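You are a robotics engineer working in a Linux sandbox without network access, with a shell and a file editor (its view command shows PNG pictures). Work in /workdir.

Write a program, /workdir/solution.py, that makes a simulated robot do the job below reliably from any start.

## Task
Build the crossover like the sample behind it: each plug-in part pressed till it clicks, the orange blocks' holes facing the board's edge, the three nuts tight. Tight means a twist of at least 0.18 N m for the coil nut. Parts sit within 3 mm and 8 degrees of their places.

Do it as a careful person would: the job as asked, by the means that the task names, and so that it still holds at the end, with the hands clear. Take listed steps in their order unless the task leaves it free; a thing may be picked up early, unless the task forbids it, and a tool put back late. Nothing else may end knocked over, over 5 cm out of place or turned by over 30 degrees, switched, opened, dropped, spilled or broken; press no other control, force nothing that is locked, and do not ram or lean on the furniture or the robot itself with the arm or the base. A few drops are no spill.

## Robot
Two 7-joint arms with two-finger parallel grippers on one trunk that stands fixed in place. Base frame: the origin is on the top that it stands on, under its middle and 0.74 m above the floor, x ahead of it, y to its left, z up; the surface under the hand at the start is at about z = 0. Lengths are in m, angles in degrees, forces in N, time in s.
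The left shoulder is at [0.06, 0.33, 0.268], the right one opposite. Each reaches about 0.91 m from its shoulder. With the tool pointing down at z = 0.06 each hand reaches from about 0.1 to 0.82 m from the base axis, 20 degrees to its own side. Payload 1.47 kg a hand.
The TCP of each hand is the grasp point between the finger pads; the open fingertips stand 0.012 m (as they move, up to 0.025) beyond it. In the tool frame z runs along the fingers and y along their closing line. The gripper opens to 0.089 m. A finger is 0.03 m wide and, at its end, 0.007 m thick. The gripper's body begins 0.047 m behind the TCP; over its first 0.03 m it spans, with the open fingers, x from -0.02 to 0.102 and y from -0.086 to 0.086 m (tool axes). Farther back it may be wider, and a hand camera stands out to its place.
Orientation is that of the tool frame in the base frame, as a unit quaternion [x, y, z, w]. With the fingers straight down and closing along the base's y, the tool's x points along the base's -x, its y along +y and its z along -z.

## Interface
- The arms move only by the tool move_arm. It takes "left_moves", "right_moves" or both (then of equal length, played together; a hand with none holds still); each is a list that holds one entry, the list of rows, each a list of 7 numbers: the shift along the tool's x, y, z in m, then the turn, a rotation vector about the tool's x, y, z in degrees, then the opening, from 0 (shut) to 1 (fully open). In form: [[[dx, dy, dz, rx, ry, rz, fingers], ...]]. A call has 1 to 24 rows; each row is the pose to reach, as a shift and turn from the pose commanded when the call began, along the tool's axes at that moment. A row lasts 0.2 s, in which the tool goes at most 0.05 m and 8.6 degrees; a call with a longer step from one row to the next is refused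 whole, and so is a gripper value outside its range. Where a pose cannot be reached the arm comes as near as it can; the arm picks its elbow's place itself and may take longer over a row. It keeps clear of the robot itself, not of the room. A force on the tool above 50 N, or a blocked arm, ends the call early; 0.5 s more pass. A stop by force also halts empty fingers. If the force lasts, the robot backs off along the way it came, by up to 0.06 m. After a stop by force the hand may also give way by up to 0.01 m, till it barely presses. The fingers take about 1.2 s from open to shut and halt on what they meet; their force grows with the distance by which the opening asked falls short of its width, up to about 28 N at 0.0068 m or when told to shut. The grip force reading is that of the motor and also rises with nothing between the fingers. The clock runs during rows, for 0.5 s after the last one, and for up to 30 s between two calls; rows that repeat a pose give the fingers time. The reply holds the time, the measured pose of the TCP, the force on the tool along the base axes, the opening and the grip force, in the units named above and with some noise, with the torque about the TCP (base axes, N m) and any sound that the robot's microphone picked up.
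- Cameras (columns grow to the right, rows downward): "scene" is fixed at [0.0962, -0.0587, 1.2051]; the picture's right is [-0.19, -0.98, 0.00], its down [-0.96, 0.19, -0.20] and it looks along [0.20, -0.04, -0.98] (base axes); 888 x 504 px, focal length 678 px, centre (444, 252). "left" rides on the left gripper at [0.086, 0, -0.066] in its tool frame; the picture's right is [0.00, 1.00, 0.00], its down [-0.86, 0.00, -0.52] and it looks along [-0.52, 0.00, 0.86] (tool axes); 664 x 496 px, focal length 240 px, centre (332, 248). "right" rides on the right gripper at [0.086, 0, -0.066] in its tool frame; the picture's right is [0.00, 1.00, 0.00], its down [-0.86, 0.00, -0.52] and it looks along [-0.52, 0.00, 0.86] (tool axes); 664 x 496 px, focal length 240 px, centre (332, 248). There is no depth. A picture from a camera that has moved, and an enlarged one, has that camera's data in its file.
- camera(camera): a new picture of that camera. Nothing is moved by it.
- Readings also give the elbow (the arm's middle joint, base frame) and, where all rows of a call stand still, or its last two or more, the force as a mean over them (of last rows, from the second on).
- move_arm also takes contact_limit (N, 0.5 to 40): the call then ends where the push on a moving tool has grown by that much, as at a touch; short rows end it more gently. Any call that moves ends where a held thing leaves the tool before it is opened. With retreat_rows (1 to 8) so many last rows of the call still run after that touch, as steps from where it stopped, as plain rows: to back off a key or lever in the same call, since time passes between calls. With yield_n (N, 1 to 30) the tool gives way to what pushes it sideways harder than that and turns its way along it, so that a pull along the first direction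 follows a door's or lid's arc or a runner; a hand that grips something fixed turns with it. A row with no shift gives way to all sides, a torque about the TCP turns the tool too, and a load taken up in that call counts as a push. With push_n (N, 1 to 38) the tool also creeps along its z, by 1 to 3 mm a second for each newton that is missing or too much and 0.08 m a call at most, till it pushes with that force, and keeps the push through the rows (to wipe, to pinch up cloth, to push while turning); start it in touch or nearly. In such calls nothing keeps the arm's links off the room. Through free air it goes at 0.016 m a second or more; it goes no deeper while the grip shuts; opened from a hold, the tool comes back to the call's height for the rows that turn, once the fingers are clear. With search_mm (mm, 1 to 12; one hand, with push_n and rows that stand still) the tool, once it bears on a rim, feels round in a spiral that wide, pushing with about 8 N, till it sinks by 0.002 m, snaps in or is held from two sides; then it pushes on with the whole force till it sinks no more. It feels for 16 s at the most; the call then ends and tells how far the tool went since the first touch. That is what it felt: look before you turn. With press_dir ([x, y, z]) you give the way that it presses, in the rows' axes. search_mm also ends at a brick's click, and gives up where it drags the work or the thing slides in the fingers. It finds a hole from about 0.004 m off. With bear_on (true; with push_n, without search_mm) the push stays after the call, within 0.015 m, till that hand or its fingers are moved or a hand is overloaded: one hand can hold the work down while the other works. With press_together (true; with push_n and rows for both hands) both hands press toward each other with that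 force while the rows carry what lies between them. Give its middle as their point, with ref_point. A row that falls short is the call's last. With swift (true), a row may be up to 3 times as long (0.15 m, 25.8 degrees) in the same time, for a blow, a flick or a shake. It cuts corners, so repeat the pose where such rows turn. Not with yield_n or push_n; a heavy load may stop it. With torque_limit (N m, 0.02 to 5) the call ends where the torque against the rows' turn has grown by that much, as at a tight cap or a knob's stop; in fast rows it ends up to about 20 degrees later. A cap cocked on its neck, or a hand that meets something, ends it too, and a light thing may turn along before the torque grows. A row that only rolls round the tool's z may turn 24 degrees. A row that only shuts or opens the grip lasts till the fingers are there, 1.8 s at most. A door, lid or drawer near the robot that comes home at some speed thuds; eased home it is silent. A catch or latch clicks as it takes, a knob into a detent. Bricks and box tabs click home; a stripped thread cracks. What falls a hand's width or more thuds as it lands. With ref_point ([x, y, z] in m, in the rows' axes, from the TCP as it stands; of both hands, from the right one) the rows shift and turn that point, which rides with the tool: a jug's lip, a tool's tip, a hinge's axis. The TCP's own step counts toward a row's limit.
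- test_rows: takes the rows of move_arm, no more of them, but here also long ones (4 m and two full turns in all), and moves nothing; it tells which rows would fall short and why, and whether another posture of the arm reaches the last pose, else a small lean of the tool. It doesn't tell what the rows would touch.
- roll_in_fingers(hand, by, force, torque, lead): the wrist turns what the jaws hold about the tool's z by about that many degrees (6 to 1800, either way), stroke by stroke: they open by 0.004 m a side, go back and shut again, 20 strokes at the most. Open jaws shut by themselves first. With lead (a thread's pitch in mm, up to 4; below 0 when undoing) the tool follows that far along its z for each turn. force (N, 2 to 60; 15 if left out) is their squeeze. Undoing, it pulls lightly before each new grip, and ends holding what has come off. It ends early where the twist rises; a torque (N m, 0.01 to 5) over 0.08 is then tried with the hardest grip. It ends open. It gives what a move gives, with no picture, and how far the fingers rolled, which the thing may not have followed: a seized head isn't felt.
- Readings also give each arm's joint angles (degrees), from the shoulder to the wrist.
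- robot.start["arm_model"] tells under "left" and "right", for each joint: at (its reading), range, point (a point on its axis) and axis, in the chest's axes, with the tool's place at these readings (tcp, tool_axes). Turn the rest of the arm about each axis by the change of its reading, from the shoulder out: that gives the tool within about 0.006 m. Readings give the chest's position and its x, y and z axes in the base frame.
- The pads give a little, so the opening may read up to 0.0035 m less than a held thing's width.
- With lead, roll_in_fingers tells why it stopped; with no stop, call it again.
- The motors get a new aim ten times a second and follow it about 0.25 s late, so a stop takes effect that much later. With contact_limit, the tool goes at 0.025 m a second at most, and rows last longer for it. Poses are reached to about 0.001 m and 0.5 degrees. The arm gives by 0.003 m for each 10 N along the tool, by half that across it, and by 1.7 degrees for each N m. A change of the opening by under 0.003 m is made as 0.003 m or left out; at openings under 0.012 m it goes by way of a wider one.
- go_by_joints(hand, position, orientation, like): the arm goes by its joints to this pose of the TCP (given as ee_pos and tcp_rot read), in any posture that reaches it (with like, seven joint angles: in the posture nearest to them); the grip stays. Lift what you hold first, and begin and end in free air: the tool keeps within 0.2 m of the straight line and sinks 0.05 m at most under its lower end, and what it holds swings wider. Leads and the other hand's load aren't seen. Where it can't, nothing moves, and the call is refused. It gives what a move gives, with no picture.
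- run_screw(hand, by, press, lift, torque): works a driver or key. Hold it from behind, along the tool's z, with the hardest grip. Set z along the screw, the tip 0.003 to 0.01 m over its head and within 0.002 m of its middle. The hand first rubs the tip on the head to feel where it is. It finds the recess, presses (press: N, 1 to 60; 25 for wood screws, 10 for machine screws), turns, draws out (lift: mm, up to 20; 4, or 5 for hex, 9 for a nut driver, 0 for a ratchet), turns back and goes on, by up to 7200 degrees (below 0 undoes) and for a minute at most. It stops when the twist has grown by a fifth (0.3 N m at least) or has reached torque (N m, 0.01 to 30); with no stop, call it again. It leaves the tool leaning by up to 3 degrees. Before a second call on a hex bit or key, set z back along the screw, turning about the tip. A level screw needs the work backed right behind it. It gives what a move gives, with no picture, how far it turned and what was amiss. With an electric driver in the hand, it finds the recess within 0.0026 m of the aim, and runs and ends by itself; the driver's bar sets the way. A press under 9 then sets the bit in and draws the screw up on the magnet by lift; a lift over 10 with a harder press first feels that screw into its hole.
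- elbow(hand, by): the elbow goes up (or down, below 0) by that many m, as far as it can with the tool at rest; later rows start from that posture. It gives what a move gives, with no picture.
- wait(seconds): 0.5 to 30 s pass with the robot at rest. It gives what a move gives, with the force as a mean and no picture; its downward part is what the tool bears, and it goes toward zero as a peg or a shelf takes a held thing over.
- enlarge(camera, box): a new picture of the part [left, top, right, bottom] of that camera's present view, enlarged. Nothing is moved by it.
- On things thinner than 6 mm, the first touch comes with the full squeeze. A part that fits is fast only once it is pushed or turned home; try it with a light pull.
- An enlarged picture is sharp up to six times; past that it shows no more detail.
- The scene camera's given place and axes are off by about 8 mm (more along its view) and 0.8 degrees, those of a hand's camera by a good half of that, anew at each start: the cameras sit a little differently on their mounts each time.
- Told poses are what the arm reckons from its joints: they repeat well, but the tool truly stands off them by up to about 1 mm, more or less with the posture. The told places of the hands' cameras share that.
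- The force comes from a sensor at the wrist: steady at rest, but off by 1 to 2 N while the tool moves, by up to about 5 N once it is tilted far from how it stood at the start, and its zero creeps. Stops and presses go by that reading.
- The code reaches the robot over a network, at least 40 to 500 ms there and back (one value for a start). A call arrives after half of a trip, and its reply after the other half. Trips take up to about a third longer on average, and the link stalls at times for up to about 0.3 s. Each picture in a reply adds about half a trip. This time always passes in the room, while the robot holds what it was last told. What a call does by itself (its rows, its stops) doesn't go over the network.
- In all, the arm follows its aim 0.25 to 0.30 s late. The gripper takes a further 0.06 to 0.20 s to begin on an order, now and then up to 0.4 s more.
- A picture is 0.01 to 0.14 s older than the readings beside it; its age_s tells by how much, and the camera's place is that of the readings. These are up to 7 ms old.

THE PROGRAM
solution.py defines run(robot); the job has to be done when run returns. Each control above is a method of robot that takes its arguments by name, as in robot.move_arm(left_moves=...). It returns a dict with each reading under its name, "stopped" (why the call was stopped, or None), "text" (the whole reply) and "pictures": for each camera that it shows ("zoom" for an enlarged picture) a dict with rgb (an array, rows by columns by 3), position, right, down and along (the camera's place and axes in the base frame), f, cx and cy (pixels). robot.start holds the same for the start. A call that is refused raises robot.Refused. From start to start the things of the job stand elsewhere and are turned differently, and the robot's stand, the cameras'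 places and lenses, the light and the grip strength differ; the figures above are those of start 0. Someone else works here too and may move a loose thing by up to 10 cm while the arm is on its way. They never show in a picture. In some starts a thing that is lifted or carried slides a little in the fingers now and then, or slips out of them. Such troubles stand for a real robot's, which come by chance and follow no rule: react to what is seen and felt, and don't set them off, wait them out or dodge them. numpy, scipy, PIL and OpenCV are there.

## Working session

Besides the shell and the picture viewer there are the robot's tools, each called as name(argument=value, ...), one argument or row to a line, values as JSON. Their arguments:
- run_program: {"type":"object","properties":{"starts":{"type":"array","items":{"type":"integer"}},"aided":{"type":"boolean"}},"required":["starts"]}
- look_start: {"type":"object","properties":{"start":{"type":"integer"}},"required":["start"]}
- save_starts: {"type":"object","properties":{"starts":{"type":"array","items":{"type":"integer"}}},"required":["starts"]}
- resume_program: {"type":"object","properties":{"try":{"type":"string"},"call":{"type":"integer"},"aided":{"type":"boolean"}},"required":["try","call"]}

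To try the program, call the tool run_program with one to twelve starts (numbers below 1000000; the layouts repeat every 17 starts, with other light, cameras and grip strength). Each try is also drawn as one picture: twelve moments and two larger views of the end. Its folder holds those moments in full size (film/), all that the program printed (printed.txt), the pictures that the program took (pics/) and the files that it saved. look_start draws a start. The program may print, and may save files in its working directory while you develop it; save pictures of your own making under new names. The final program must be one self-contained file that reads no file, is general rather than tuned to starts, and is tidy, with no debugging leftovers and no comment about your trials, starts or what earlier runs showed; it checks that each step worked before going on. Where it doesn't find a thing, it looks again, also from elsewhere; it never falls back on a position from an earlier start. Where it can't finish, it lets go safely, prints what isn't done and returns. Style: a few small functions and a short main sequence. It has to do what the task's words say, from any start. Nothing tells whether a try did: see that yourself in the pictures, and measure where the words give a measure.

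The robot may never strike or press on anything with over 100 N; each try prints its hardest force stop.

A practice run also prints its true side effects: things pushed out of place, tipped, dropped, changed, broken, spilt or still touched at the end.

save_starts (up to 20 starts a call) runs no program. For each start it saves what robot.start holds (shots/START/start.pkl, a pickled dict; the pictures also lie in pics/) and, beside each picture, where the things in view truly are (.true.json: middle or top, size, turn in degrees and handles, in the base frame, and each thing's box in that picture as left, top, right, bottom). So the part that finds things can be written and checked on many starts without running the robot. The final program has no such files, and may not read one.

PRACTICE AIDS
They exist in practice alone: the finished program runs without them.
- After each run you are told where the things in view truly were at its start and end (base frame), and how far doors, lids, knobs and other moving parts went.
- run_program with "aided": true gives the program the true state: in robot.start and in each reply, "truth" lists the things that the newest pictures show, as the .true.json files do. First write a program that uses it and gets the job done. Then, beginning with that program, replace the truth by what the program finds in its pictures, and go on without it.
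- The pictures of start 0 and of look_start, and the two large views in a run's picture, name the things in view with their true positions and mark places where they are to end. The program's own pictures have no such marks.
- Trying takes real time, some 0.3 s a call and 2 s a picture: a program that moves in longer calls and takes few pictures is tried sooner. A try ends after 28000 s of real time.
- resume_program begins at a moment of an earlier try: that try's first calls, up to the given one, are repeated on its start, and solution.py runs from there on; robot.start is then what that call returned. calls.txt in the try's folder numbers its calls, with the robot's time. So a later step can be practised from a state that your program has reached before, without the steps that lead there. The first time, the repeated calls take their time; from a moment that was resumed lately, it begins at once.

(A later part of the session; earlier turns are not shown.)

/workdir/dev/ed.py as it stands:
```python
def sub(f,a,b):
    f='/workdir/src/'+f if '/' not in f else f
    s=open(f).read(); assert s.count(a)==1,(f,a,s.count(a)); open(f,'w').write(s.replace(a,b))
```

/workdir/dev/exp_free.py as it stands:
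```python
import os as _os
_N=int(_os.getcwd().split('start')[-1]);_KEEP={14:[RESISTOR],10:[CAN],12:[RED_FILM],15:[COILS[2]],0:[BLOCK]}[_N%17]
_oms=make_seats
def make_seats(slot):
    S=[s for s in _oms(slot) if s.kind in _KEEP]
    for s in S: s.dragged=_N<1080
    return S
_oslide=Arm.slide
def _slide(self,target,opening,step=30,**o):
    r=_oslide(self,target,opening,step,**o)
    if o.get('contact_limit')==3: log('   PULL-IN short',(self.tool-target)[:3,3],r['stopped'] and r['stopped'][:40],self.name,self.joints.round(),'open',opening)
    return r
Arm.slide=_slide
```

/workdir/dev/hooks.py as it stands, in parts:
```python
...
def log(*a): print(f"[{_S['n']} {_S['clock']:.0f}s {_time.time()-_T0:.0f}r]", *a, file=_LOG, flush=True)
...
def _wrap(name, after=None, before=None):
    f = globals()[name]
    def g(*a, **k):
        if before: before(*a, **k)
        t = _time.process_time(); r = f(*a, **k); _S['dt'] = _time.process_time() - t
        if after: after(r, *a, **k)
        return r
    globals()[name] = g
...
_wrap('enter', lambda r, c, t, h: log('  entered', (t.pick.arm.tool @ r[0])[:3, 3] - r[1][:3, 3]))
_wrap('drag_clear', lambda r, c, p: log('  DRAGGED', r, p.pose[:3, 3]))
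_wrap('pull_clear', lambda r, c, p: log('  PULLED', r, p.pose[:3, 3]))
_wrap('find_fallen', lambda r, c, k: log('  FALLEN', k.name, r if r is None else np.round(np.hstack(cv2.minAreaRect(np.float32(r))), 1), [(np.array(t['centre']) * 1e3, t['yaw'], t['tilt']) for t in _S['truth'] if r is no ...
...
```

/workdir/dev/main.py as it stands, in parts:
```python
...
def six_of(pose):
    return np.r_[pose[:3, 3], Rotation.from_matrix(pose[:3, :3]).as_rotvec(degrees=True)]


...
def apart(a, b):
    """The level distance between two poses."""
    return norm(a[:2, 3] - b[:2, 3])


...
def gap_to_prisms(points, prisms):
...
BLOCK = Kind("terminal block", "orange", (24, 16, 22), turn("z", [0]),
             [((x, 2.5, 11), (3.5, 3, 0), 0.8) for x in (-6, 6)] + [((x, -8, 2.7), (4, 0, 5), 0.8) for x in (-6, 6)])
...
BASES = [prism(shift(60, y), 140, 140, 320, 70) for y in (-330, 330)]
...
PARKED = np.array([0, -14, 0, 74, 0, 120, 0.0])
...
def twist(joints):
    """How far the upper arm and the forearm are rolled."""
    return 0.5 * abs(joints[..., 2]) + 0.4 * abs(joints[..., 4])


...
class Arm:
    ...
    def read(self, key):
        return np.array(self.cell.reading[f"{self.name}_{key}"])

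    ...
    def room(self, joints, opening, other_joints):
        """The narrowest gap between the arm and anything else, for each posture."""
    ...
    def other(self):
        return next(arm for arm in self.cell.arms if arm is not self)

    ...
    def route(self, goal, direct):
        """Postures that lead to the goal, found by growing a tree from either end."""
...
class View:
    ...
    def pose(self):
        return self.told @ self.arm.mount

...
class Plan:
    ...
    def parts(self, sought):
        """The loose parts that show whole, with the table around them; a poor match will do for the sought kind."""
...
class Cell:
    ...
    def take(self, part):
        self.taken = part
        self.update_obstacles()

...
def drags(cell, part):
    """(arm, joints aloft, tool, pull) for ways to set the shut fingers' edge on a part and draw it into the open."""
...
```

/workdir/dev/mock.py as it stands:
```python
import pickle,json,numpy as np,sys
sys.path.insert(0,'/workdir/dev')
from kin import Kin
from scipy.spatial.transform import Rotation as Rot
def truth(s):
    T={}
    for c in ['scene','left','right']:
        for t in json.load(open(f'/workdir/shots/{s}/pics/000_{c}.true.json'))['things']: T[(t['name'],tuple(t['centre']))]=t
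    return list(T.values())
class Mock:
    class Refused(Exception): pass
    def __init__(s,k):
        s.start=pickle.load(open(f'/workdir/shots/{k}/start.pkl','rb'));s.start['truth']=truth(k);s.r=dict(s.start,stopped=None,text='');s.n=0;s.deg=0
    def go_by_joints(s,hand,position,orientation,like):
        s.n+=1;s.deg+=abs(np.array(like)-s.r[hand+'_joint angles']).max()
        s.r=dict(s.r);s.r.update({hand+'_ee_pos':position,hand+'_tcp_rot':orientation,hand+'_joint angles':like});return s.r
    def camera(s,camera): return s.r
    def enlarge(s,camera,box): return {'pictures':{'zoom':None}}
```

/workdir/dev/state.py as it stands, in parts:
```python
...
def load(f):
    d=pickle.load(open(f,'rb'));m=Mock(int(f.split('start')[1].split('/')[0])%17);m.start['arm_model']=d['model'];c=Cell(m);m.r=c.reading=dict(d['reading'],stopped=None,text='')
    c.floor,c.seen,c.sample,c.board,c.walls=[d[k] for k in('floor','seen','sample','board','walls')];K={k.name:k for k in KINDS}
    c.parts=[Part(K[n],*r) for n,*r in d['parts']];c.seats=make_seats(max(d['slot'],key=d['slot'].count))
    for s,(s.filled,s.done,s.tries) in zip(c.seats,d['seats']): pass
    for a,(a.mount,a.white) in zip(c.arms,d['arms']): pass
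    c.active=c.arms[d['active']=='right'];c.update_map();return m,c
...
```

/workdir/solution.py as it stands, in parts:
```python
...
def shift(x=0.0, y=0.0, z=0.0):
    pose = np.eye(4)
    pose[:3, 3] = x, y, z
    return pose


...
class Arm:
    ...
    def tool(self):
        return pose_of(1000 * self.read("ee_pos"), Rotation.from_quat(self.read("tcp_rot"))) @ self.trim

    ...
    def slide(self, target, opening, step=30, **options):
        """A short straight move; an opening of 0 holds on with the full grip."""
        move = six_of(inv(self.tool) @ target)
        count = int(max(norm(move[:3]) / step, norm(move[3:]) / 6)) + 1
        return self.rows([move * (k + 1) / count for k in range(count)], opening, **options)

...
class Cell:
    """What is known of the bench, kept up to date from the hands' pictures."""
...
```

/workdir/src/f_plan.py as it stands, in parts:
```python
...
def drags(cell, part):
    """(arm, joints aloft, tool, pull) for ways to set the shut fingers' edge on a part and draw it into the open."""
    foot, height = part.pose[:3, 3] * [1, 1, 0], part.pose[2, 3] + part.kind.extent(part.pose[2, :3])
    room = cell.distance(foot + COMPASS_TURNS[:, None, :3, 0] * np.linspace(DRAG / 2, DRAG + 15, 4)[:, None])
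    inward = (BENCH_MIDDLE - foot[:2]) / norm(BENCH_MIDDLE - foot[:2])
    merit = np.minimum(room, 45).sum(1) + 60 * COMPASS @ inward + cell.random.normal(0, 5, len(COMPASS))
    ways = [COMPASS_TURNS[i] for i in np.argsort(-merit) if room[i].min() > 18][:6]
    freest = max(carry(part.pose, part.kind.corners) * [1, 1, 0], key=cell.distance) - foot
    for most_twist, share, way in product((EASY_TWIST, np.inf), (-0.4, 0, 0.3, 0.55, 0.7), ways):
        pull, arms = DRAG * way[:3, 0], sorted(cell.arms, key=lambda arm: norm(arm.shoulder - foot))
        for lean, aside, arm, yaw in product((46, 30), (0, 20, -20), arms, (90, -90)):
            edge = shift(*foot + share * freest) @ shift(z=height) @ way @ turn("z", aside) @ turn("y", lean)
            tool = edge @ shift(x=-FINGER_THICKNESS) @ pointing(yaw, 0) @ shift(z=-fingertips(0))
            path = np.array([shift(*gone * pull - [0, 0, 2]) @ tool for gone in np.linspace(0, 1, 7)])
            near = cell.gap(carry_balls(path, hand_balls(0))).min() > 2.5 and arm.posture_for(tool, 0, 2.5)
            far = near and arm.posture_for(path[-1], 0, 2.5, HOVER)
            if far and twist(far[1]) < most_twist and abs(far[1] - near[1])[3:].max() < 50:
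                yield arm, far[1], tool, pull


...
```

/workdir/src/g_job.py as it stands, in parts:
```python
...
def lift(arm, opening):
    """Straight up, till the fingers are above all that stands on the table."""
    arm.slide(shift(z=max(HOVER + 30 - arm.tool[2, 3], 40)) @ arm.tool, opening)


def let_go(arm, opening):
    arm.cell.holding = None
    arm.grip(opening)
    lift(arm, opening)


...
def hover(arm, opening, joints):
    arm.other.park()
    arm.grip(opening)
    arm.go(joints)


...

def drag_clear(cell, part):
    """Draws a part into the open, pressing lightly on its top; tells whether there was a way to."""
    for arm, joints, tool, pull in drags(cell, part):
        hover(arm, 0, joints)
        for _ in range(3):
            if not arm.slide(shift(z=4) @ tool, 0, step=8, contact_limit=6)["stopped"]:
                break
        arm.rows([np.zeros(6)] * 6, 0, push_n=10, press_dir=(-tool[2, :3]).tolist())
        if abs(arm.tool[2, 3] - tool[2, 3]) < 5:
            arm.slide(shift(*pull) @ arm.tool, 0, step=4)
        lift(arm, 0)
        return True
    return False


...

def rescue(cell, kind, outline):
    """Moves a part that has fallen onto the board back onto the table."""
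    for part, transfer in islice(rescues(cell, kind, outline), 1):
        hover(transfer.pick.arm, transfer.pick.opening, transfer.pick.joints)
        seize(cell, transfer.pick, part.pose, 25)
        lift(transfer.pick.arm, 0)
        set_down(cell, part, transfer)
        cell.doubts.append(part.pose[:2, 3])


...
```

```bash
cd /workdir; cat src/e_cell.py
```

```text
# ---------------------------------------------------------------- the bench

COARSE = 4  # cells of a plan to one of the map of tall things
TALL = 290


class Cell:
    """What is known of the bench, kept up to date from the hands' pictures."""

    def __init__(self, robot):
        self.robot, self.reading = robot, robot.start
        self.random = np.random.default_rng(0)
        self.arms = [Arm(self, name) for name in ("left", "right")]
        self.active = self.board = self.sample = self.sought = None
        self.taken = self.holding = None  # the part that is being moved, and the pick that has it
        self.clicked = self.board_lost = False
        self.doubts, self.fallen = [], []  # places that want another look, and kinds to look for on the board
        self.parts, self.seats, self.sample_sightings = [], [], []
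        self.seen, self.floor = np.zeros((2, *PLAN_SHAPE), bool)[:, ::COARSE, ::COARSE]
        self.grid = np.dstack([*np.indices(self.seen.shape)[::-1] * PLAN_STEP * COARSE + PLAN_CORNER[:, None, None],
                               0 * self.seen])
        sideways = np.vstack([part for arm in self.arms for part in arm.balls(arm.joints, arm.opening)])[:, 1]
        self.walls = np.array([670, max(540, sideways.max() + 70), max(540, -sideways.min() + 70)])
        self.update_map()

    def call(self, control, **arguments):
        reply = getattr(self.robot, control)(**arguments)
        if "clock" in reply:
            self.reading = reply
        self.clicked |= "heard: snap" in reply["text"]
        if (pick := self.holding) and ("left the tool" in reply["text"] or pick.arm.opening < 7):
            self.holding, self.fallen = None, [pick.kind] * 3
            self.doubts.append(pick.arm.tool[:2, 3])
            raise Trouble(f"the {pick.kind.name} slipped out")
        return reply

    def built(self):
        """The prisms of the sample and of the board with all that is on it."""
        prisms = []
        if self.sample is not None:
            prisms += [prism(self.sample @ shift(y=(front + SAMPLE_BACK) / 2), SAMPLE_WIDTH, SAMPLE_BACK - front, top)
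                       for front, top in SAMPLE_STEPS]
        if self.board is not None:
            prisms.append(prism(self.board, *BOARD_SIZE, BOARD_TOP))
            prisms += [prism(self.board @ shift(x, y) @ turn("z", yaw), *kind.size[:2] + 6, BOARD_TOP + RIM_HEIGHT - 1)
                       for kind, x, y, yaw in SOCKETS]
            prisms += [prism(self.board @ shift(x, y), 6, 6, BOARD_TOP + kind.size[2] + STUD_OVER_COIL, 3)
                       for kind, x, y in STUDS]
            prisms += [seat.kind.obstacle(self.board @ seat.pose) for seat in self.seats if seat.filled]
        return prisms

    def update_obstacles(self):
        back, left, right = self.walls + 1000
        walls = [prism(shift(*middle), 2000, 2000, 2000) for middle in ((back, 0), (400, left), (400, -right))]
        loose = [part.kind.obstacle(part.pose) for part in self.parts if part is not self.taken]
        self.prisms = np.array(FIXTURES + self.built() + walls + loose)

    def take(self, part):
        self.taken = part
        self.update_obstacles()

    def update_map(self):
        """Whatever is wide and has never shown as table is taken to be tall."""
        modelled = gap_to_prisms(self.grid, FIXTURES + self.built()[:4]) < 25
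        for part in self.parts:
            modelled |= gap_to_prisms(self.grid, [part.kind.obstacle(part.pose)]) < 8
        ahead, step = self.grid[..., 0], PLAN_STEP * COARSE
        covered = ~self.floor & ~modelled & (self.seen & (ahead > 0) | (ahead > 450))
        tall = cv2.dilate(opened(covered, 70 / step), disc(54 / step)) & covered
        self.clearance = np.maximum(cv2.distanceTransform(1 - tall, cv2.DIST_L2, 5) * step - 10, 0)
        for x, y, _ in (part.pose[:3, 3] for part in self.parts):
            if self.mapped(self.clearance, np.array([x, y])) > 20:
                self.walls = np.maximum(self.walls, [x + 110, y + 200, 200 - y])
        self.update_obstacles()

    def mapped(self, layer, points):
        column, row = np.moveaxis(np.rint(Plan.cells(points[..., :2]) / COARSE).astype(int), -1, 0)
        return layer[row.clip(0, layer.shape[0] - 1), column.clip(0, layer.shape[1] - 1)]

    def distance(self, points):
        """From each point to the nearest obstacle."""
        tall = np.hypot(self.mapped(self.clearance, points), np.maximum(points[..., 2] - TALL, 0))
        return np.minimum(gap_to_prisms(points, self.prisms), tall)

    def gap(self, balls):
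        """The narrowest gap between a set of balls and the bench; the fingers may come close to the table."""
        return (np.minimum(self.distance(balls), balls[..., 2] + 3) - balls[..., 3]).min(-1)

    def picture(self, arm, point=None):
        """A picture with the arm at rest: the whole view, or what lies round a point, enlarged."""
        self.call("wait", seconds=0.5)
        if point is None:
            view = View(arm, self.call("camera", camera=arm.name)["pictures"][arm.name])
        else:
            lens = self.robot.start["pictures"][arm.name]
            x, y, depth = carry(inv(arm.tool @ CAMERA_MOUNT @ arm.mount), [point])[0]
            size = np.array(lens["rgb"].shape[1::-1])
            half = size * min(70 * lens["f"] / depth / size[0], 0.45)
            middle = np.clip(np.array([x, y]) * lens["f"] / depth + [lens["cx"], lens["cy"]], half, size - half)
            box = np.r_[middle - half, middle + half].astype(int).tolist()
            view = View(arm, self.call("enlarge", camera=arm.name, box=box)["pictures"]["zoom"])
        arm.trim = arm.trim @ inv(arm.tool) @ view.told @ inv(CAMERA_MOUNT)
        return view

    def observe(self, arm):
        """Takes a picture and learns from it where the table is free, and where the sample and the parts are."""
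        view = self.picture(arm)
        if arm.white is None:
            balance_white(view)
        plan = Plan(view)
        self.seen |= plan.seen[::COARSE, ::COARSE]
        self.floor |= large_patches(opened(plan.table, 5), 80 / PLAN_STEP)[::COARSE, ::COARSE]
        if len(self.sample_sightings) < 7 and (sighting := plan.link_slot()):
            self.sample_sightings.append(sighting)
            frames = np.array([frame for _, frame in self.sample_sightings])
            self.sample = levelled(np.median(frames, 0), 0)
        if self.sample is not None and self.board is not None:
            self.update_parts(plan)
        self.update_map()
        return plan

    def could_show(self, part, eye):
        """Whether a loose part could be seen there; one that is missed may have rolled under the sample's edge."""
        sight, built = np.linspace(part.pose[:3, 3] * [1, 1, 0], eye, 40), self.built()
        past_sample = sight[sight[:, 2] > SAMPLE_EDGE_HEIGHT] if part.kind is self.sought else sight
        return (gap_to_prisms(past_sample, built).min() > 0
                and gap_to_prisms(sight, built[len(SAMPLE_STEPS):]).min() > 0
                and all(norm(part.pose[:2, 3] - arm.shoulder[:2]) > 58 for arm in self.arms))

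    def update_parts(self, plan):
        eye = plan.view.eye
        for part in list(self.parts):
            footprint = plan.view.dropped(part.pose[:3, 3]) + 4 * COMPASS
            if norm(eye - part.pose[:3, 3]) < 1.3 * part.distance and plan.share(plan.table, footprint) > 0.95:
                self.parts.remove(part)
        for part in plan.parts(self.sought):
            if not self.could_show(part, eye):
                continue
            known = min(self.parts, key=lambda known: apart(known.pose, part.pose), default=None)
            if known is None or apart(known.pose, part.pose) > 0.5 * min(known.kind.size[1], part.kind.size[1]) + 6:
                self.parts.append(part)
            elif part.kind is self.sought or part.outdoes(known):
                known.kind, known.distance = part.kind, part.distance
                known.pose = part.kind.nearest(part.pose, known.pose)

    def look_at(self, point, distance, arms=None, yaws=range(0, 360, 45), tilts=(10, 25, -10, 40)):
        """Brings a hand's camera to where it sees a point, looking along one of the yaws; gives that arm, or None."""
        for tilt in tilts:
            options = []
            for arm, yaw in product(arms or self.arms, yaws):
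                camera = pointing(yaw, tilt) @ CAMERA_MOUNT
                tool = shift(*point - distance * camera[:3, 2] - camera[:3, 3]) @ pointing(yaw, tilt)
                sight = point - np.outer(np.linspace(0.2, 0.8, 9) * distance, camera[:3, 2])
                found = gap_to_prisms(sight, FIXTURES + self.built()).min() > 10 and arm.posture_for(tool, 60, 10)
                if found and twist(found[1]) < EASY_TWIST:
                    strain, joints = found
                    if gap_between(np.c_[sight, np.full(9, 10)], arm.balls(joints, 60)[0]) > 0:
                        options.append((strain + 50 * (arm is not self.active), arm, joints))
            for _, arm, joints in sorted(options, key=lambda option: option[0])[:2]:
                try:
                    arm.go(joints)
                    return arm
                except Trouble:
                    continue
        return None

    def fit_board(self, view, reaches):
        """The board's pose as one picture has it, or None if the board is not where it was."""
        likeness, shown = view.likeness("green"), view.unhidden()
        for seat in self.seats:
            if seat.filled:
                outline = view.pixels(carry(self.board @ seat.pose, seat.kind.corners))
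                cv2.fillConvexPoly(shown, cv2.convexHull(np.int32(outline)), 0)
        pose, score = fit_edges(view, np.where(shown, likeness, np.nan), board_outline, self.board, ANY_WAY, reaches)
        if score < 0.35 or abs(pose[2, 3] - BOARD_TOP) > 4 or pose[2, 2] < 0.999:
            return None
        self.board = levelled(pose, BOARD_TOP)
        self.update_obstacles()
        return pose


def find_the_board(cell, arms=None):
    """Looks over the bench till the board shows."""
    for x, y in product((270, 200, 340), (0, 180, -180)):
        if arm := cell.look_at(np.array([x, y, 0.0]), 430, arms, tilts=(25, 10)):
            if (pose := find_board(cell.observe(arm))) is not None:
                cell.board = levelled(pose, BOARD_TOP)
                return cell.update_map()
    raise Trouble("the board is nowhere to be seen")


def calibrate_on_board(cell, arm):
    """Shows the board to a hand's camera from four sides."""
    for _ in range(3):
        find_the_board(cell, [arm])
        sightings = []
        for yaw in (0, 90, 180, 270):
            if cell.look_at(cell.board[:3, 3], 230, [arm], (yaw - 20, yaw, yaw + 20), (10, 25, 0, 40)):
                plan = cell.observe(arm)
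                if (pose := find_board(plan)) is not None:
                    sightings.append((plan.view, pose))
        if len(sightings) >= 3 and (board := calibrate(arm, sightings)) is not None:
            cell.board = board
            return cell.update_map()
    raise Trouble("could not calibrate a camera")


def sweep(cell, points, distance, arms=None):
    for x, y in points:
        if arm := cell.look_at(np.array([x, y, 0.0]), distance, arms, tilts=(15, 0, -15, 30)):
            cell.observe(arm)


def survey(cell):
    """Calibrates both cameras, reads the sample and maps the bench."""
    for arm in cell.arms:
        arm.slide(shift(z=max(350 - arm.tool[2, 3], 0)) @ arm.tool, FULL_OPENING)
    for arm, side in zip(cell.arms, (1, -1)):
        calibrate_on_board(cell, arm)
        for x, y in product((500, 440), cell.board[1, 3] + side * np.array([0, 150, -150])):
            if len(cell.sample_sightings) < 3:
                sweep(cell, [(x, y)], 380, [arm])
        beside_sample = 430, cell.board[1, 3] + side * 220
        sweep(cell, [(150, side * 150), (170, side * 520), (470, side * 520), beside_sample], 380, [arm])
    slots = [slot for slot, _ in cell.sample_sightings]
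    if not slots:
        raise Trouble("could not read the sample")
    cell.seats = make_seats(max(slots, key=slots.count))


def add_evidence(kind, totals, poses):
    """Adds a new picture's (evidence, pose) pairs to the totals so far; the likeliest pose comes first."""
    floor = min((total for total, _ in totals), default=0)
    sums = [(evidence + max((total for total, old in totals if kind.same_way(old, pose)), default=floor), pose)
            for evidence, pose in poses]
    return sorted(sums, key=lambda entry: -entry[0])


def inspect(cell, part):
    """Looks at a part from nearby, from more sides if need be, till it is clear how it lies."""
    kind, totals, tried, part.distance = part.kind, [], [], np.inf
    for _ in range(4):
        diagonal = facing(part.pose) + 45
        arm = None
        for distance, yaws in product((200, 290), (np.arange(0, 360, 90), np.arange(22.5, 360, 45))):
            fresh = [yaw for yaw in diagonal + yaws if all(np.cos(np.radians(yaw - old)) < 0.8 for old in tried)]
            arm = arm or cell.look_at(part.pose[:3, 3], distance, None, fresh, (0, -15, 15, 35))
        if arm is None:
            break
        tried.append(bearing(*-arm.tool[[1, 0], 0]))
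        plan = cell.observe(arm)
        if part not in cell.parts or part.kind is not kind:
            raise Trouble(f"the {kind.name} is no longer there")
        poses = likely_poses(plan, cell.picture(arm, part.pose[:3, 3]), part)
        if poses:
            totals = add_evidence(kind, totals, poses)
            best, part.pose = totals[0][0], kind.nearest(totals[0][1], part.pose)
            clear = all(best - total > 0.75 for total, pose in totals if not kind.same_way(pose, part.pose))
            if clear and len(tried) > part.tries:
                break
    if not totals:
        cell.parts.remove(part)
        raise Trouble(f"found no {kind.name} where one seemed to be")
    part.distance = norm(plan.view.eye - part.pose[:3, 3])
    cell.parts = [other for other in cell.parts if other is part or apart(other.pose, part.pose) > kind.size[1] / 2 + 5]


def outline_on_board(cell, kind, spot, distance):
    """The outline, as from straight above, of a part that shows loose on the board or leaning on it; or None."""
    if (arm := cell.look_at(spot, distance, tilts=(30, 15, 45, 0))) is None:
        return None
    plan = cell.observe(arm)
    for known in cell.parts + [Part(seat.kind, cell.board @ seat.pose) for seat in cell.seats if seat.filled]:
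        plan.hide(carry(known.pose, known.kind.corners + 1.5 * np.sign(known.kind.corners)))
    for coil_kind, x, y in STUDS * (kind.colour in ("orange", "yellow")):
        heights = (0, coil_kind.size[2] + STUD_OVER_COIL)
        plan.hide(carry(cell.board @ shift(x, y), list(product((-4, 4), (-4, 4), heights))))
    outlines = [plan.view.dropped(np.c_[hull, 0 * hull[:, 0]], BOARD_TOP + kind.size[1] / 2)
                for hull in plan.blobs(kind.colour, 12, 100, thinnest=1 if HUES[kind.colour][1] else 7)]
    outlines = [outline for outline in outlines
                if gap_to_prisms(np.c_[outline, 0 * outline[:, 0]], [prism(cell.board, *BOARD_SIZE, 0)]).min() < 5]
    return max(outlines, key=lambda outline: cv2.contourArea(np.float32(outline)), default=None)


def find_fallen(cell, kind):
    """Looks over the board for a part that has fallen onto it; gives its outline from nearby, or None."""
    scatter = cell.random.uniform(-40, 40, (3, 3)) * [1, 1, 0]
    for spot in carry(cell.board, [(0, 0, 0), (-90, 0, 0), (90, 0, 0)] + scatter):
        if (outline := outline_on_board(cell, kind, spot, 300)) is not None:
            spot = np.r_[cv2.minAreaRect(np.float32(outline))[0], BOARD_TOP]
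            if (outline := outline_on_board(cell, kind, spot, 200)) is not None:
                return outline
    return None
```

```bash
cd /workdir; cat dev/build.py; cat > dev/exp_step.py <<'E'

def run(robot):
    cell=Cell(robot); arm=cell.arms[1]; cell.active=arm
    print('tool',arm.tool.round(2),arm.joints)
    from PIL import Image
    Image.fromarray(robot.camera(camera='scene')['pictures']['scene']['rgb']).save('sc0.png')
    back=-arm.tool[:3,2]*[1,1,0]; back/=norm(back)
    print('back',back)
    t0=arm.tool
    for k in range(1,12):
        r=arm.slide(shift(*4*k*back)@t0,0,step=4)
        print(k,arm.tool[:3,3].round(1),arm.joints,r['right_contact_force'],r['right_elbow'],r['stopped'] and r['stopped'][:60])
    Image.fromarray(robot.camera(camera='scene')['pictures']['scene']['rgb']).save('sc1.png')
E
python dev/build.py dev/exp_step.py; tail -20 solution.py
```

```text
import sys,glob
# build.py [final | extra python lines ...]
code=''.join(open(f).read().rstrip('\n')+'\n\n\n' for f in sorted(glob.glob('/workdir/src/*.py'))).rstrip('\n')+'\n'
open('/workdir/dev/main.py','w').write(code)
if sys.argv[1:2]!=['final']: code+=open('/workdir/dev/hooks.py').read()+'\n'+'\n'.join(open(a).read() if a.endswith('.py') else a for a in sys.argv[1:])+'\n'
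compile(code,'s','exec');open('/workdir/solution.py','w').write(code);print(len(open('/workdir/dev/main.py').readlines()),'lines')
1676 lines
def run(robot):
    try: _run(robot)
    except BaseException:
        log(_tb.format_exc()); print(_tb.format_exc()[-300:])
    c = _S['cell']; log('END', [(s.kind.name, s.filled, s.tries) for s in c.seats if not s.done])


def run(robot):
    cell=Cell(robot); arm=cell.arms[1]; cell.active=arm
    print('tool',arm.tool.round(2),arm.joints)
    from PIL import Image
    Image.fromarray(robot.camera(camera='scene')['pictures']['scene']['rgb']).save('sc0.png')
    back=-arm.tool[:3,2]*[1,1,0]; back/=norm(back)
    print('back',back)
    t0=arm.tool
    for k in range(1,12):
        r=arm.slide(shift(*4*k*back)@t0,0,step=4)
        print(k,arm.tool[:3,3].round(1),arm.joints,r['right_contact_force'],r['right_elbow'],r['stopped'] and r['stopped'][:60])
    Image.fromarray(robot.camera(camera='scene')['pictures']['scene']['rgb']).save('sc1.png')
```

resume_program(
  try="058_start1085",
  call=175,
)

```text
start 1085: the program ran to its end; ended at 278 s after 13 calls; force stops 0; side effects: xo resistor is still touched; picture: runs/059_start1085/film.png
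truly, at the start (base frame, m): crossover board middle [0.247, -0.051, 0.026], turned -89.0 degrees; large coil middle [0.395, 0.362, 0.016], turned -160.0 degrees; medium coil middle [0.157, 0.161, 0.014], turned 45.0 degrees; small coil middle [0.411, 0.053, 0.011], turned 54.0 degrees; coil nut middle [0.378, 0.134, 0.009], turned -158.0 degrees; coil nut middle [0.36, 0.215, 0.009], turned -70.0 degrees; coil nut middle [0.444, 0.167, 0.009], turned -83.0 degrees; round capacitor middle [0.403, -0.109, 0.013], turned -16.0 degrees; round capacitor middle [0.196, -0.34, 0.013], turned 102.0 degrees; film capacitor middle [0.302, -0.519, 0.009], turned -30.0 degrees; film capacitor middle [0.324, -0.434, 0.007], turned 32.0 degrees; power resistor middle [0.077, -0.259, 0.006], turned 7.0 degrees; power resistor middle [0.068, -0.08, 0.006], turned -140.0 degrees; terminal block middle [0.107, -0.143, 0.008], turned 148.0 degrees; terminal block middle [0.242, -0.343, 0.011], turned -94.0 degrees; terminal block middle [0.322, -0.297, 0.011], turned -33.0 degrees
truly, at the end (base frame, m): crossover board middle [0.247, -0.051, 0.026], turned -89.0 degrees; large coil middle [0.395, 0.362, 0.016], turned -160.0 degrees; medium coil middle [0.157, 0.161, 0.014], turned 45.0 degrees; small coil middle [0.411, 0.053, 0.011], turned 54.0 degrees; coil nut middle [0.378, 0.134, 0.009], turned -158.0 degrees; coil nut middle [0.36, 0.215, 0.009], turned -70.0 degrees; coil nut middle [0.444, 0.167, 0.009], turned -83.0 degrees; round capacitor middle [0.403, -0.109, 0.013], turned -16.0 degrees; round capacitor middle [0.196, -0.34, 0.013], turned 102.0 degrees; film capacitor middle [0.302, -0.519, 0.009], turned -30.0 degrees; film capacitor middle [0.324, -0.434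, 0.007], turned 32.0 degrees; power resistor middle [0.09, -0.22, 0.006], turned 6.0 degrees; terminal block middle [0.107, -0.143, 0.008], turned 148.0 degrees; terminal block middle [0.242, -0.343, 0.011], turned -94.0 degrees; terminal block middle [0.322, -0.297, 0.011], turned -33.0 degrees; level link middle [0.078, -0.421, 0.007], turned -40.0 degrees
tool [[   0.9   -0.2   -0.2   92.8]
 [  -0.3   -0.7   -0.7 -240.4]
 [   0.     0.7   -0.7   32.7]
 [   0.     0.     0.     1. ]] [ 78.2  -1.1  -8.3 163.9  -0.2  63.6  90.1]
back [0.3 0.9 0. ]
1 [  92.9 -240.2   32.6] [ 78.2  -0.4  -8.3 163.5  -0.1  63.9  90. ] [-1.4, -4.5, 12.5] [0.078, -0.283, 0.561] None
2 [  95.9 -232.5   32.5] [ 78.2  -0.1  -8.1 162.5  -0.1  63.9  90.2] [-2.0, -5.0, 12.4] [0.0781, -0.2811, 0.5611] None
3 [  97.1 -228.3   32.8] [ 78.1   0.3  -8.  161.8  -0.1  63.9  90.2] [-0.8, -3.8, 9.0] [0.078, -0.279, 0.561] None
4 [  98.5 -225.3   32.5] [ 78.    1.3  -8.  160.8   0.2  64.4  89.6] [-1.1, -3.6, 8.7] [0.079, -0.2739, 0.5598] None
5 [  99.4 -221.8   32.7] [ 78.    1.8  -8.  160.1   0.3  64.5  89.5] [-1.8, -3.5, 9.0] [0.0799, -0.272, 0.5588] None
6 [ 100.7 -217.7   32.7] [ 78.    2.3  -7.9 159.4   0.4  64.7  90.4] [-1.5, -2.9, 8.7] [0.08, -0.269, 0.5591] None
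7 [ 102.6 -212.    32.7] [ 77.9   2.6  -7.8 158.6   0.5  64.7  89.4] [-3.1, -1.2, 8.5] [0.081, -0.2681, 0.5581] None
8 [ 103.5 -211.4   32.6] [ 77.9   3.9  -7.7 157.6   0.4  65.4  89.6] [-3.1, -1.2, 7.8] [0.0822, -0.2608, 0.5571] None
9 [ 105.3 -206.8   32.7] [ 77.8   4.1  -7.7 157.    0.4  65.4  89.6] [-1.6, -3.0, 8.2] [0.0819, -0.26, 0.5571] None
10 [ 106.7 -203.    32.7] [ 77.8   4.7  -7.6 156.2   0.4  65.6  89.6] [-0.2, -3.2, 8.1] [0.083, -0.2569, 0.5561] None
11 [ 107.4 -199.3   32.6] [ 77.7   5.3  -7.6 155.4   0.8  65.9  89.6] [-0.5, -3.6, 8.6] [0.0839, -0.2549, 0.555] None
```

```bash
cd /workdir; cat > dev/exp_step.py <<'E'

def run(robot):
    cell=Cell(robot); arm=cell.arms[1]; cell.active=arm
    print('tool',arm.tool.round(2),arm.joints)
    back=-arm.tool[:3,2]*[1,1,0]; back/=norm(back)
    for name,d in (('back',back),('y',np.array([0,1,0.])),):
        move=six_of(inv(arm.tool)@shift(*65*d)@arm.tool)
        rows=[[*(move[:3]*(k+1)/17/1000),0,0,0,0] for k in range(17)]
        print(robot.test_rows(right_moves=[rows])['text'])
    r=arm.slide(shift(0,65,0)@arm.tool,0,step=4)
    print(r['text'])
E
python dev/build.py dev/exp_step.py
```

```text
1676 lines
```

resume_program(
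  try="058_start1085",
  call=175,
)

```text
start 1085: the program ran to its end; ended at 271 s after 3 calls; force stops 0; side effects: none; picture: runs/060_start1085/film.png
truly, at the start (base frame, m): crossover board middle [0.247, -0.051, 0.026], turned -89.0 degrees; large coil middle [0.395, 0.362, 0.016], turned -160.0 degrees; medium coil middle [0.157, 0.161, 0.014], turned 45.0 degrees; small coil middle [0.411, 0.053, 0.011], turned 54.0 degrees; coil nut middle [0.378, 0.134, 0.009], turned -158.0 degrees; coil nut middle [0.36, 0.215, 0.009], turned -70.0 degrees; coil nut middle [0.444, 0.167, 0.009], turned -83.0 degrees; round capacitor middle [0.403, -0.109, 0.013], turned -16.0 degrees; round capacitor middle [0.196, -0.34, 0.013], turned 102.0 degrees; film capacitor middle [0.302, -0.519, 0.009], turned -30.0 degrees; film capacitor middle [0.324, -0.434, 0.007], turned 32.0 degrees; power resistor middle [0.077, -0.259, 0.006], turned 7.0 degrees; power resistor middle [0.068, -0.08, 0.006], turned -140.0 degrees; terminal block middle [0.107, -0.143, 0.008], turned 148.0 degrees; terminal block middle [0.242, -0.343, 0.011], turned -94.0 degrees; terminal block middle [0.322, -0.297, 0.011], turned -33.0 degrees
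truly, at the end (base frame, m): crossover board middle [0.247, -0.051, 0.026], turned -89.0 degrees; large coil middle [0.395, 0.362, 0.016], turned -160.0 degrees; medium coil middle [0.157, 0.161, 0.014], turned 45.0 degrees; small coil middle [0.411, 0.053, 0.011], turned 54.0 degrees; coil nut middle [0.378, 0.134, 0.009], turned -158.0 degrees; coil nut middle [0.36, 0.215, 0.009], turned -70.0 degrees; coil nut middle [0.444, 0.167, 0.009], turned -83.0 degrees; round capacitor middle [0.403, -0.109, 0.013], turned -16.0 degrees; round capacitor middle [0.196, -0.34, 0.013], turned 102.0 degrees; film capacitor middle [0.302, -0.519, 0.009], turned -30.0 degrees; film capacitor middle [0.324, -0.434, 0.007], turned 32.0 degrees; power resistor middle [0.076, -0.231, 0.006], turned 5.0 degrees; power resistor middle [0.221, -0.163, 0.019], turned -89.0 degrees; terminal block middle [0.107, -0.143, 0.008], turned 148.0 degrees; terminal block middle [0.242, -0.343, 0.011], turned -94.0 degrees; terminal block middle [0.322, -0.297, 0.011], turned -33.0 degrees
tool [[   0.9   -0.2   -0.2   92.8]
 [  -0.3   -0.7   -0.7 -240.4]
 [   0.     0.7   -0.7   32.7]
 [   0.     0.     0.     1. ]] [ 78.2  -1.1  -8.3 163.9  -0.2  63.6  90.1]
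every row is in reach
every row is in reach
clock: 271.3
left_ee_pos: [0.3739, 0.3291, 0.556]
left_tcp_rot: [1.0, -0.002, 0.001, 0.001]
left_contact_force: [0.0, -0.5, 0.0]
left_torque: [0.08, -0.01, -0.02]
left_grip_width: 0.0547
left_gripper_force: 0.0
left_joint angles: [0.4, -14.2, -0.2, 74.3, 0.0, 119.7, 0.0]
left_elbow: [0.0391, 0.3301, 0.5652]
right_ee_pos: [0.0928, -0.1752, 0.0299]
right_tcp_rot: [0.907, -0.16, -0.069, 0.385]
right_contact_force: [0.4, 0.7, -1.2]
right_torque: [-0.16, 0.05, 0.0]
right_grip_width: 0.0
right_gripper_force: 20.9
right_joint angles: [79.4, 7.8, -5.2, 152.1, 4.0, 66.1, 90.8]
right_elbow: [0.0821, -0.2409, 0.5512]
right joints allow a turn about the tool's z of: [80.0, -270.0]
chest position: [-0.0002, -0.0, 0.268]
chest axes: [[1.0, 0.0, 0.0], [0.0, 1.0, 0.0], [0.0, 0.0, 1.0]]
```

```bash
cd /workdir; ls runs/058_start1020/s0*.pkl; cat > dev/t60.py <<'E'
from state import *
for f in sys.argv[1:]:
    m,c=load(f)
    part=min([p for p in c.parts if p.kind is BLOCK],key=lambda p:norm(p.pose[:2,3]-[107,-243]))
    c.take(part)
    print(f,part.pose[:3,3],[a.joints for a in c.arms])
    print([(p.kind.name[:5],p.pose[:2,3].round()) for p in c.parts if apart(p.pose,part.pose)<200])
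    t=time.time()
    for arm,j,tool,pull in islice(drags(c,part),14):
        try: r=len(arm.route(j,True))
        except Trouble: r=None
        print(arm.name,j.round(),'twist %.0f'%twist(j),tool[:3,3],pull,r,'%.1f'%(time.time()-t),arm.room(j[None],0,PARKED))
E
cd dev; python t60.py ../runs/058_start1020/s0218.pkl
```

```text
runs/058_start1020/s0068.pkl
runs/058_start1020/s0086.pkl
runs/058_start1020/s0113.pkl
runs/058_start1020/s0143.pkl
runs/058_start1020/s0148.pkl
runs/058_start1020/s0177.pkl
runs/058_start1020/s0218.pkl
runs/058_start1020/s0227.pkl
runs/058_start1020/s0238.pkl
runs/058_start1020/s0261.pkl
runs/058_start1020/s0338.pkl
runs/058_start1020/s0347.pkl
runs/058_start1020/s0358.pkl
runs/058_start1020/s0383.pkl
runs/058_start1020/s0427.pkl
runs/058_start1020/s0460.pkl
runs/058_start1020/s0506.pkl
runs/058_start1020/s0540.pkl
../runs/058_start1020/s0218.pkl [ 105.8 -242.9   11. ] [array([-70.1,  26.3,   0.2,  92. , -15.3,  67.3, -63.4]), array([ -0.2, -14. ,   0.2,  74.1,   0. , 119.9,  -0.1])]
[('large', array([ 106., -128.])), ('power', array([ 153., -379.])), ('termi', array([ 106., -243.]))]
left [-43.  65. -84. 119. 106. 102. 141.] twist 84 [  91.8 -241.3   44.1] [-56.3  32.5   0. ] None 4.5 [3.4]
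left [  -6.   59.  -88.  135.   99.   54. -162.] twist 84 [ 104.8 -236.8   46.8] [-32.5  56.3   0. ] 3 4.9 [7.2]
left [-17.  23. -68. 135.  81.  20.  18.] twist 66 [ 104.8 -236.8   46.8] [-32.5  56.3   0. ] 9 5.2 [7.2]
left [-41.  66. -85. 120. 107. 103. 141.] twist 85 [  94.8 -236.5   44.1] [-56.3  32.5   0. ] None 7.5 [6.1]
left [  -5.   58.  -88.  136.   99.   53. -162.] twist 84 [ 107.  -233.2   46.8] [-32.5  56.3   0. ] 5 8.0 [8.3]
left [-16.  23. -69. 136.  81.  20.  18.] twist 67 [ 107.  -233.2   46.8] [-32.5  56.3   0. ] 8 8.4 [8.3]
left [-40.  77. -90. 122. 115. 113. 144.] twist 91 [  97.  -232.9   44.1] [-56.3  32.5   0. ] None 10.2 [14.3]
left [  -6.   96.  -98.  139.  115.   86. -153.] twist 95 [ 108.8 -230.2   46.8] [-32.5  56.3   0. ] 9 11.0 [7.9]
left [-14.  23. -70. 137.  81.  20.  18.] twist 67 [ 108.8 -230.2   46.8] [-32.5  56.3   0. ] 4 11.2 [7.3]
left [-40.  71. -88. 122. 107. 111. 138.] twist 87 [  98.3 -230.9   44.1] [-46.  46.   0.] None 13.2 [13.3]
left [-39.  77. -91. 123. 115. 114. 144.] twist 91 [  98.8 -229.9   44.1] [-56.3  32.5   0. ] None 15.2 [15.4]
left [-39.  73. -88. 122. 114. 106. 147.] twist 90 [  99.4 -228.9   44.1] [-62.8  16.8   0. ] None 17.7 [2.8]
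left [  -5.   96.  -98.  139.  114.   86. -153.] twist 95 [ 109.9 -228.4   46.8] [-32.5  56.3   0. ] 7 19.0 [7.3]
left [-14.  23. -70. 137.  82.  20.  18.] twist 68 [ 109.9 -228.4   46.8] [-32.5  56.3   0. ] 3 20.0 [6.8]
```

```bash
cd /workdir/dev; cat > /tmp/e1.py <<'E'
import sys; sys.path.insert(0,'/workdir/dev')
from ed import sub
s=open('/workdir/src/g_job.py').read()
a=s.index('def drag_clear'); b=s.index('def rescue(')
new='''def drag_clear(arm, tool, opening, pull):
    """Draws a part into the open, pressing lightly on its top."""
    for _ in range(3):
        if not arm.slide(shift(z=4) @ tool, opening, step=8, contact_limit=6)["stopped"]:
            break
    arm.rows([np.zeros(6)] * 6, opening, push_n=10, press_dir=(-tool[2, :3]).tolist())
    if abs(arm.tool[2, 3] - tool[2, 3]) < 5:
        arm.slide(shift(*pull) @ arm.tool, opening, step=4, contact_limit=18)
    lift(arm, opening)


def pull_clear(arm, tool, opening, pull):
    """Feels its way round a part from the open side and pulls it out."""
    if not arm.slide(shift(*pull) @ tool, opening, contact_limit=6)["stopped"]:
        arm.slide(tool, opening, step=3, contact_limit=3)
        short = apart(arm.tool, tool) > 3  # a shallow grip may squeeze the part in under an arm's foot
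        grip = opening if short and gap_to_prisms(tool[:3, 3], BASES) < 55 else 0
        arm.grip(grip)
        arm.slide(shift(*pull + [0, 0, 1]) @ tool, grip, step=5)
    let_go(arm, opening)


def work_free(cell, part, seat):
    """Moves a part that cannot be gripped where it lies, by one means and the next time by the other."""
    means = [(drags, drag_clear), (pulls, pull_clear)]
    seat.dragged = not seat.dragged
    for ways, move in means if seat.dragged else reversed(means):
        for arm, joints, tool, opening, pull in islice(ways(cell, part), 4):
            try:
                hover(arm, opening, joints)
            except Trouble:
                continue
            move(arm, tool, opening, pull)
            cell.doubts.append((part.pose + arm.tool)[:2, 3] / 2)
            cell.parts.remove(part)
            return


'''
open('/workdir/src/g_job.py','w').write(s[:a]+new+s[b:])
sub('f_plan.py','''"""(arm, joints aloft, tool, pull) for ways to set the shut fingers' edge on a part and draw it into the open."""''','''"""(arm, joints aloft, tool, opening, pull) for ways to set the shut fingers' edge on a part and draw it along."""''')
sub('f_plan.py','yield arm, far[1], tool, pull','yield arm, far[1], tool, 0, pull')
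h=open('/workdir/dev/hooks.py').read()
h=h.replace("""_wrap('drag_clear', lambda r, c, p: log('  DRAGGED', r, p.pose[:3, 3]))
_wrap('pull_clear', lambda r, c, p: log('  PULLED', r, p.pose[:3, 3]))""","""_wrap('drag_clear', lambda r, a, t, o, p: log('  DRAGGED', True, a.cell.taken.pose[:3, 3], a.name, 'pull', p))
_wrap('pull_clear', lambda r, a, t, o, p: log('  PULLED', True, a.cell.taken.pose[:3, 3], a.name, 'pull', p))""")
open('/workdir/dev/hooks.py','w').write(h)
E
python /tmp/e1.py; grep -n "def apart" -A3 ../src/*.py; grep -n "dragged" ../src/*.py; cd ..; sed -i 's/s.dragged=_N<1080/s.dragged=False/' dev/exp_free.py; python dev/build.py dev/exp_free.py
```

```text
../src/a_geometry.py:69:def apart(a, b):
../src/a_geometry.py-70-    """The level distance between two poses."""
../src/a_geometry.py-71-    return norm(a[:2, 3] - b[:2, 3])
../src/a_geometry.py-72-
../src/b_parts.py:104:    dragged: bool = False  # its part has just been dragged
../src/g_job.py:99:    seat.dragged = not seat.dragged
../src/g_job.py:100:    for ways, move in means if seat.dragged else reversed(means):
1675 lines
```

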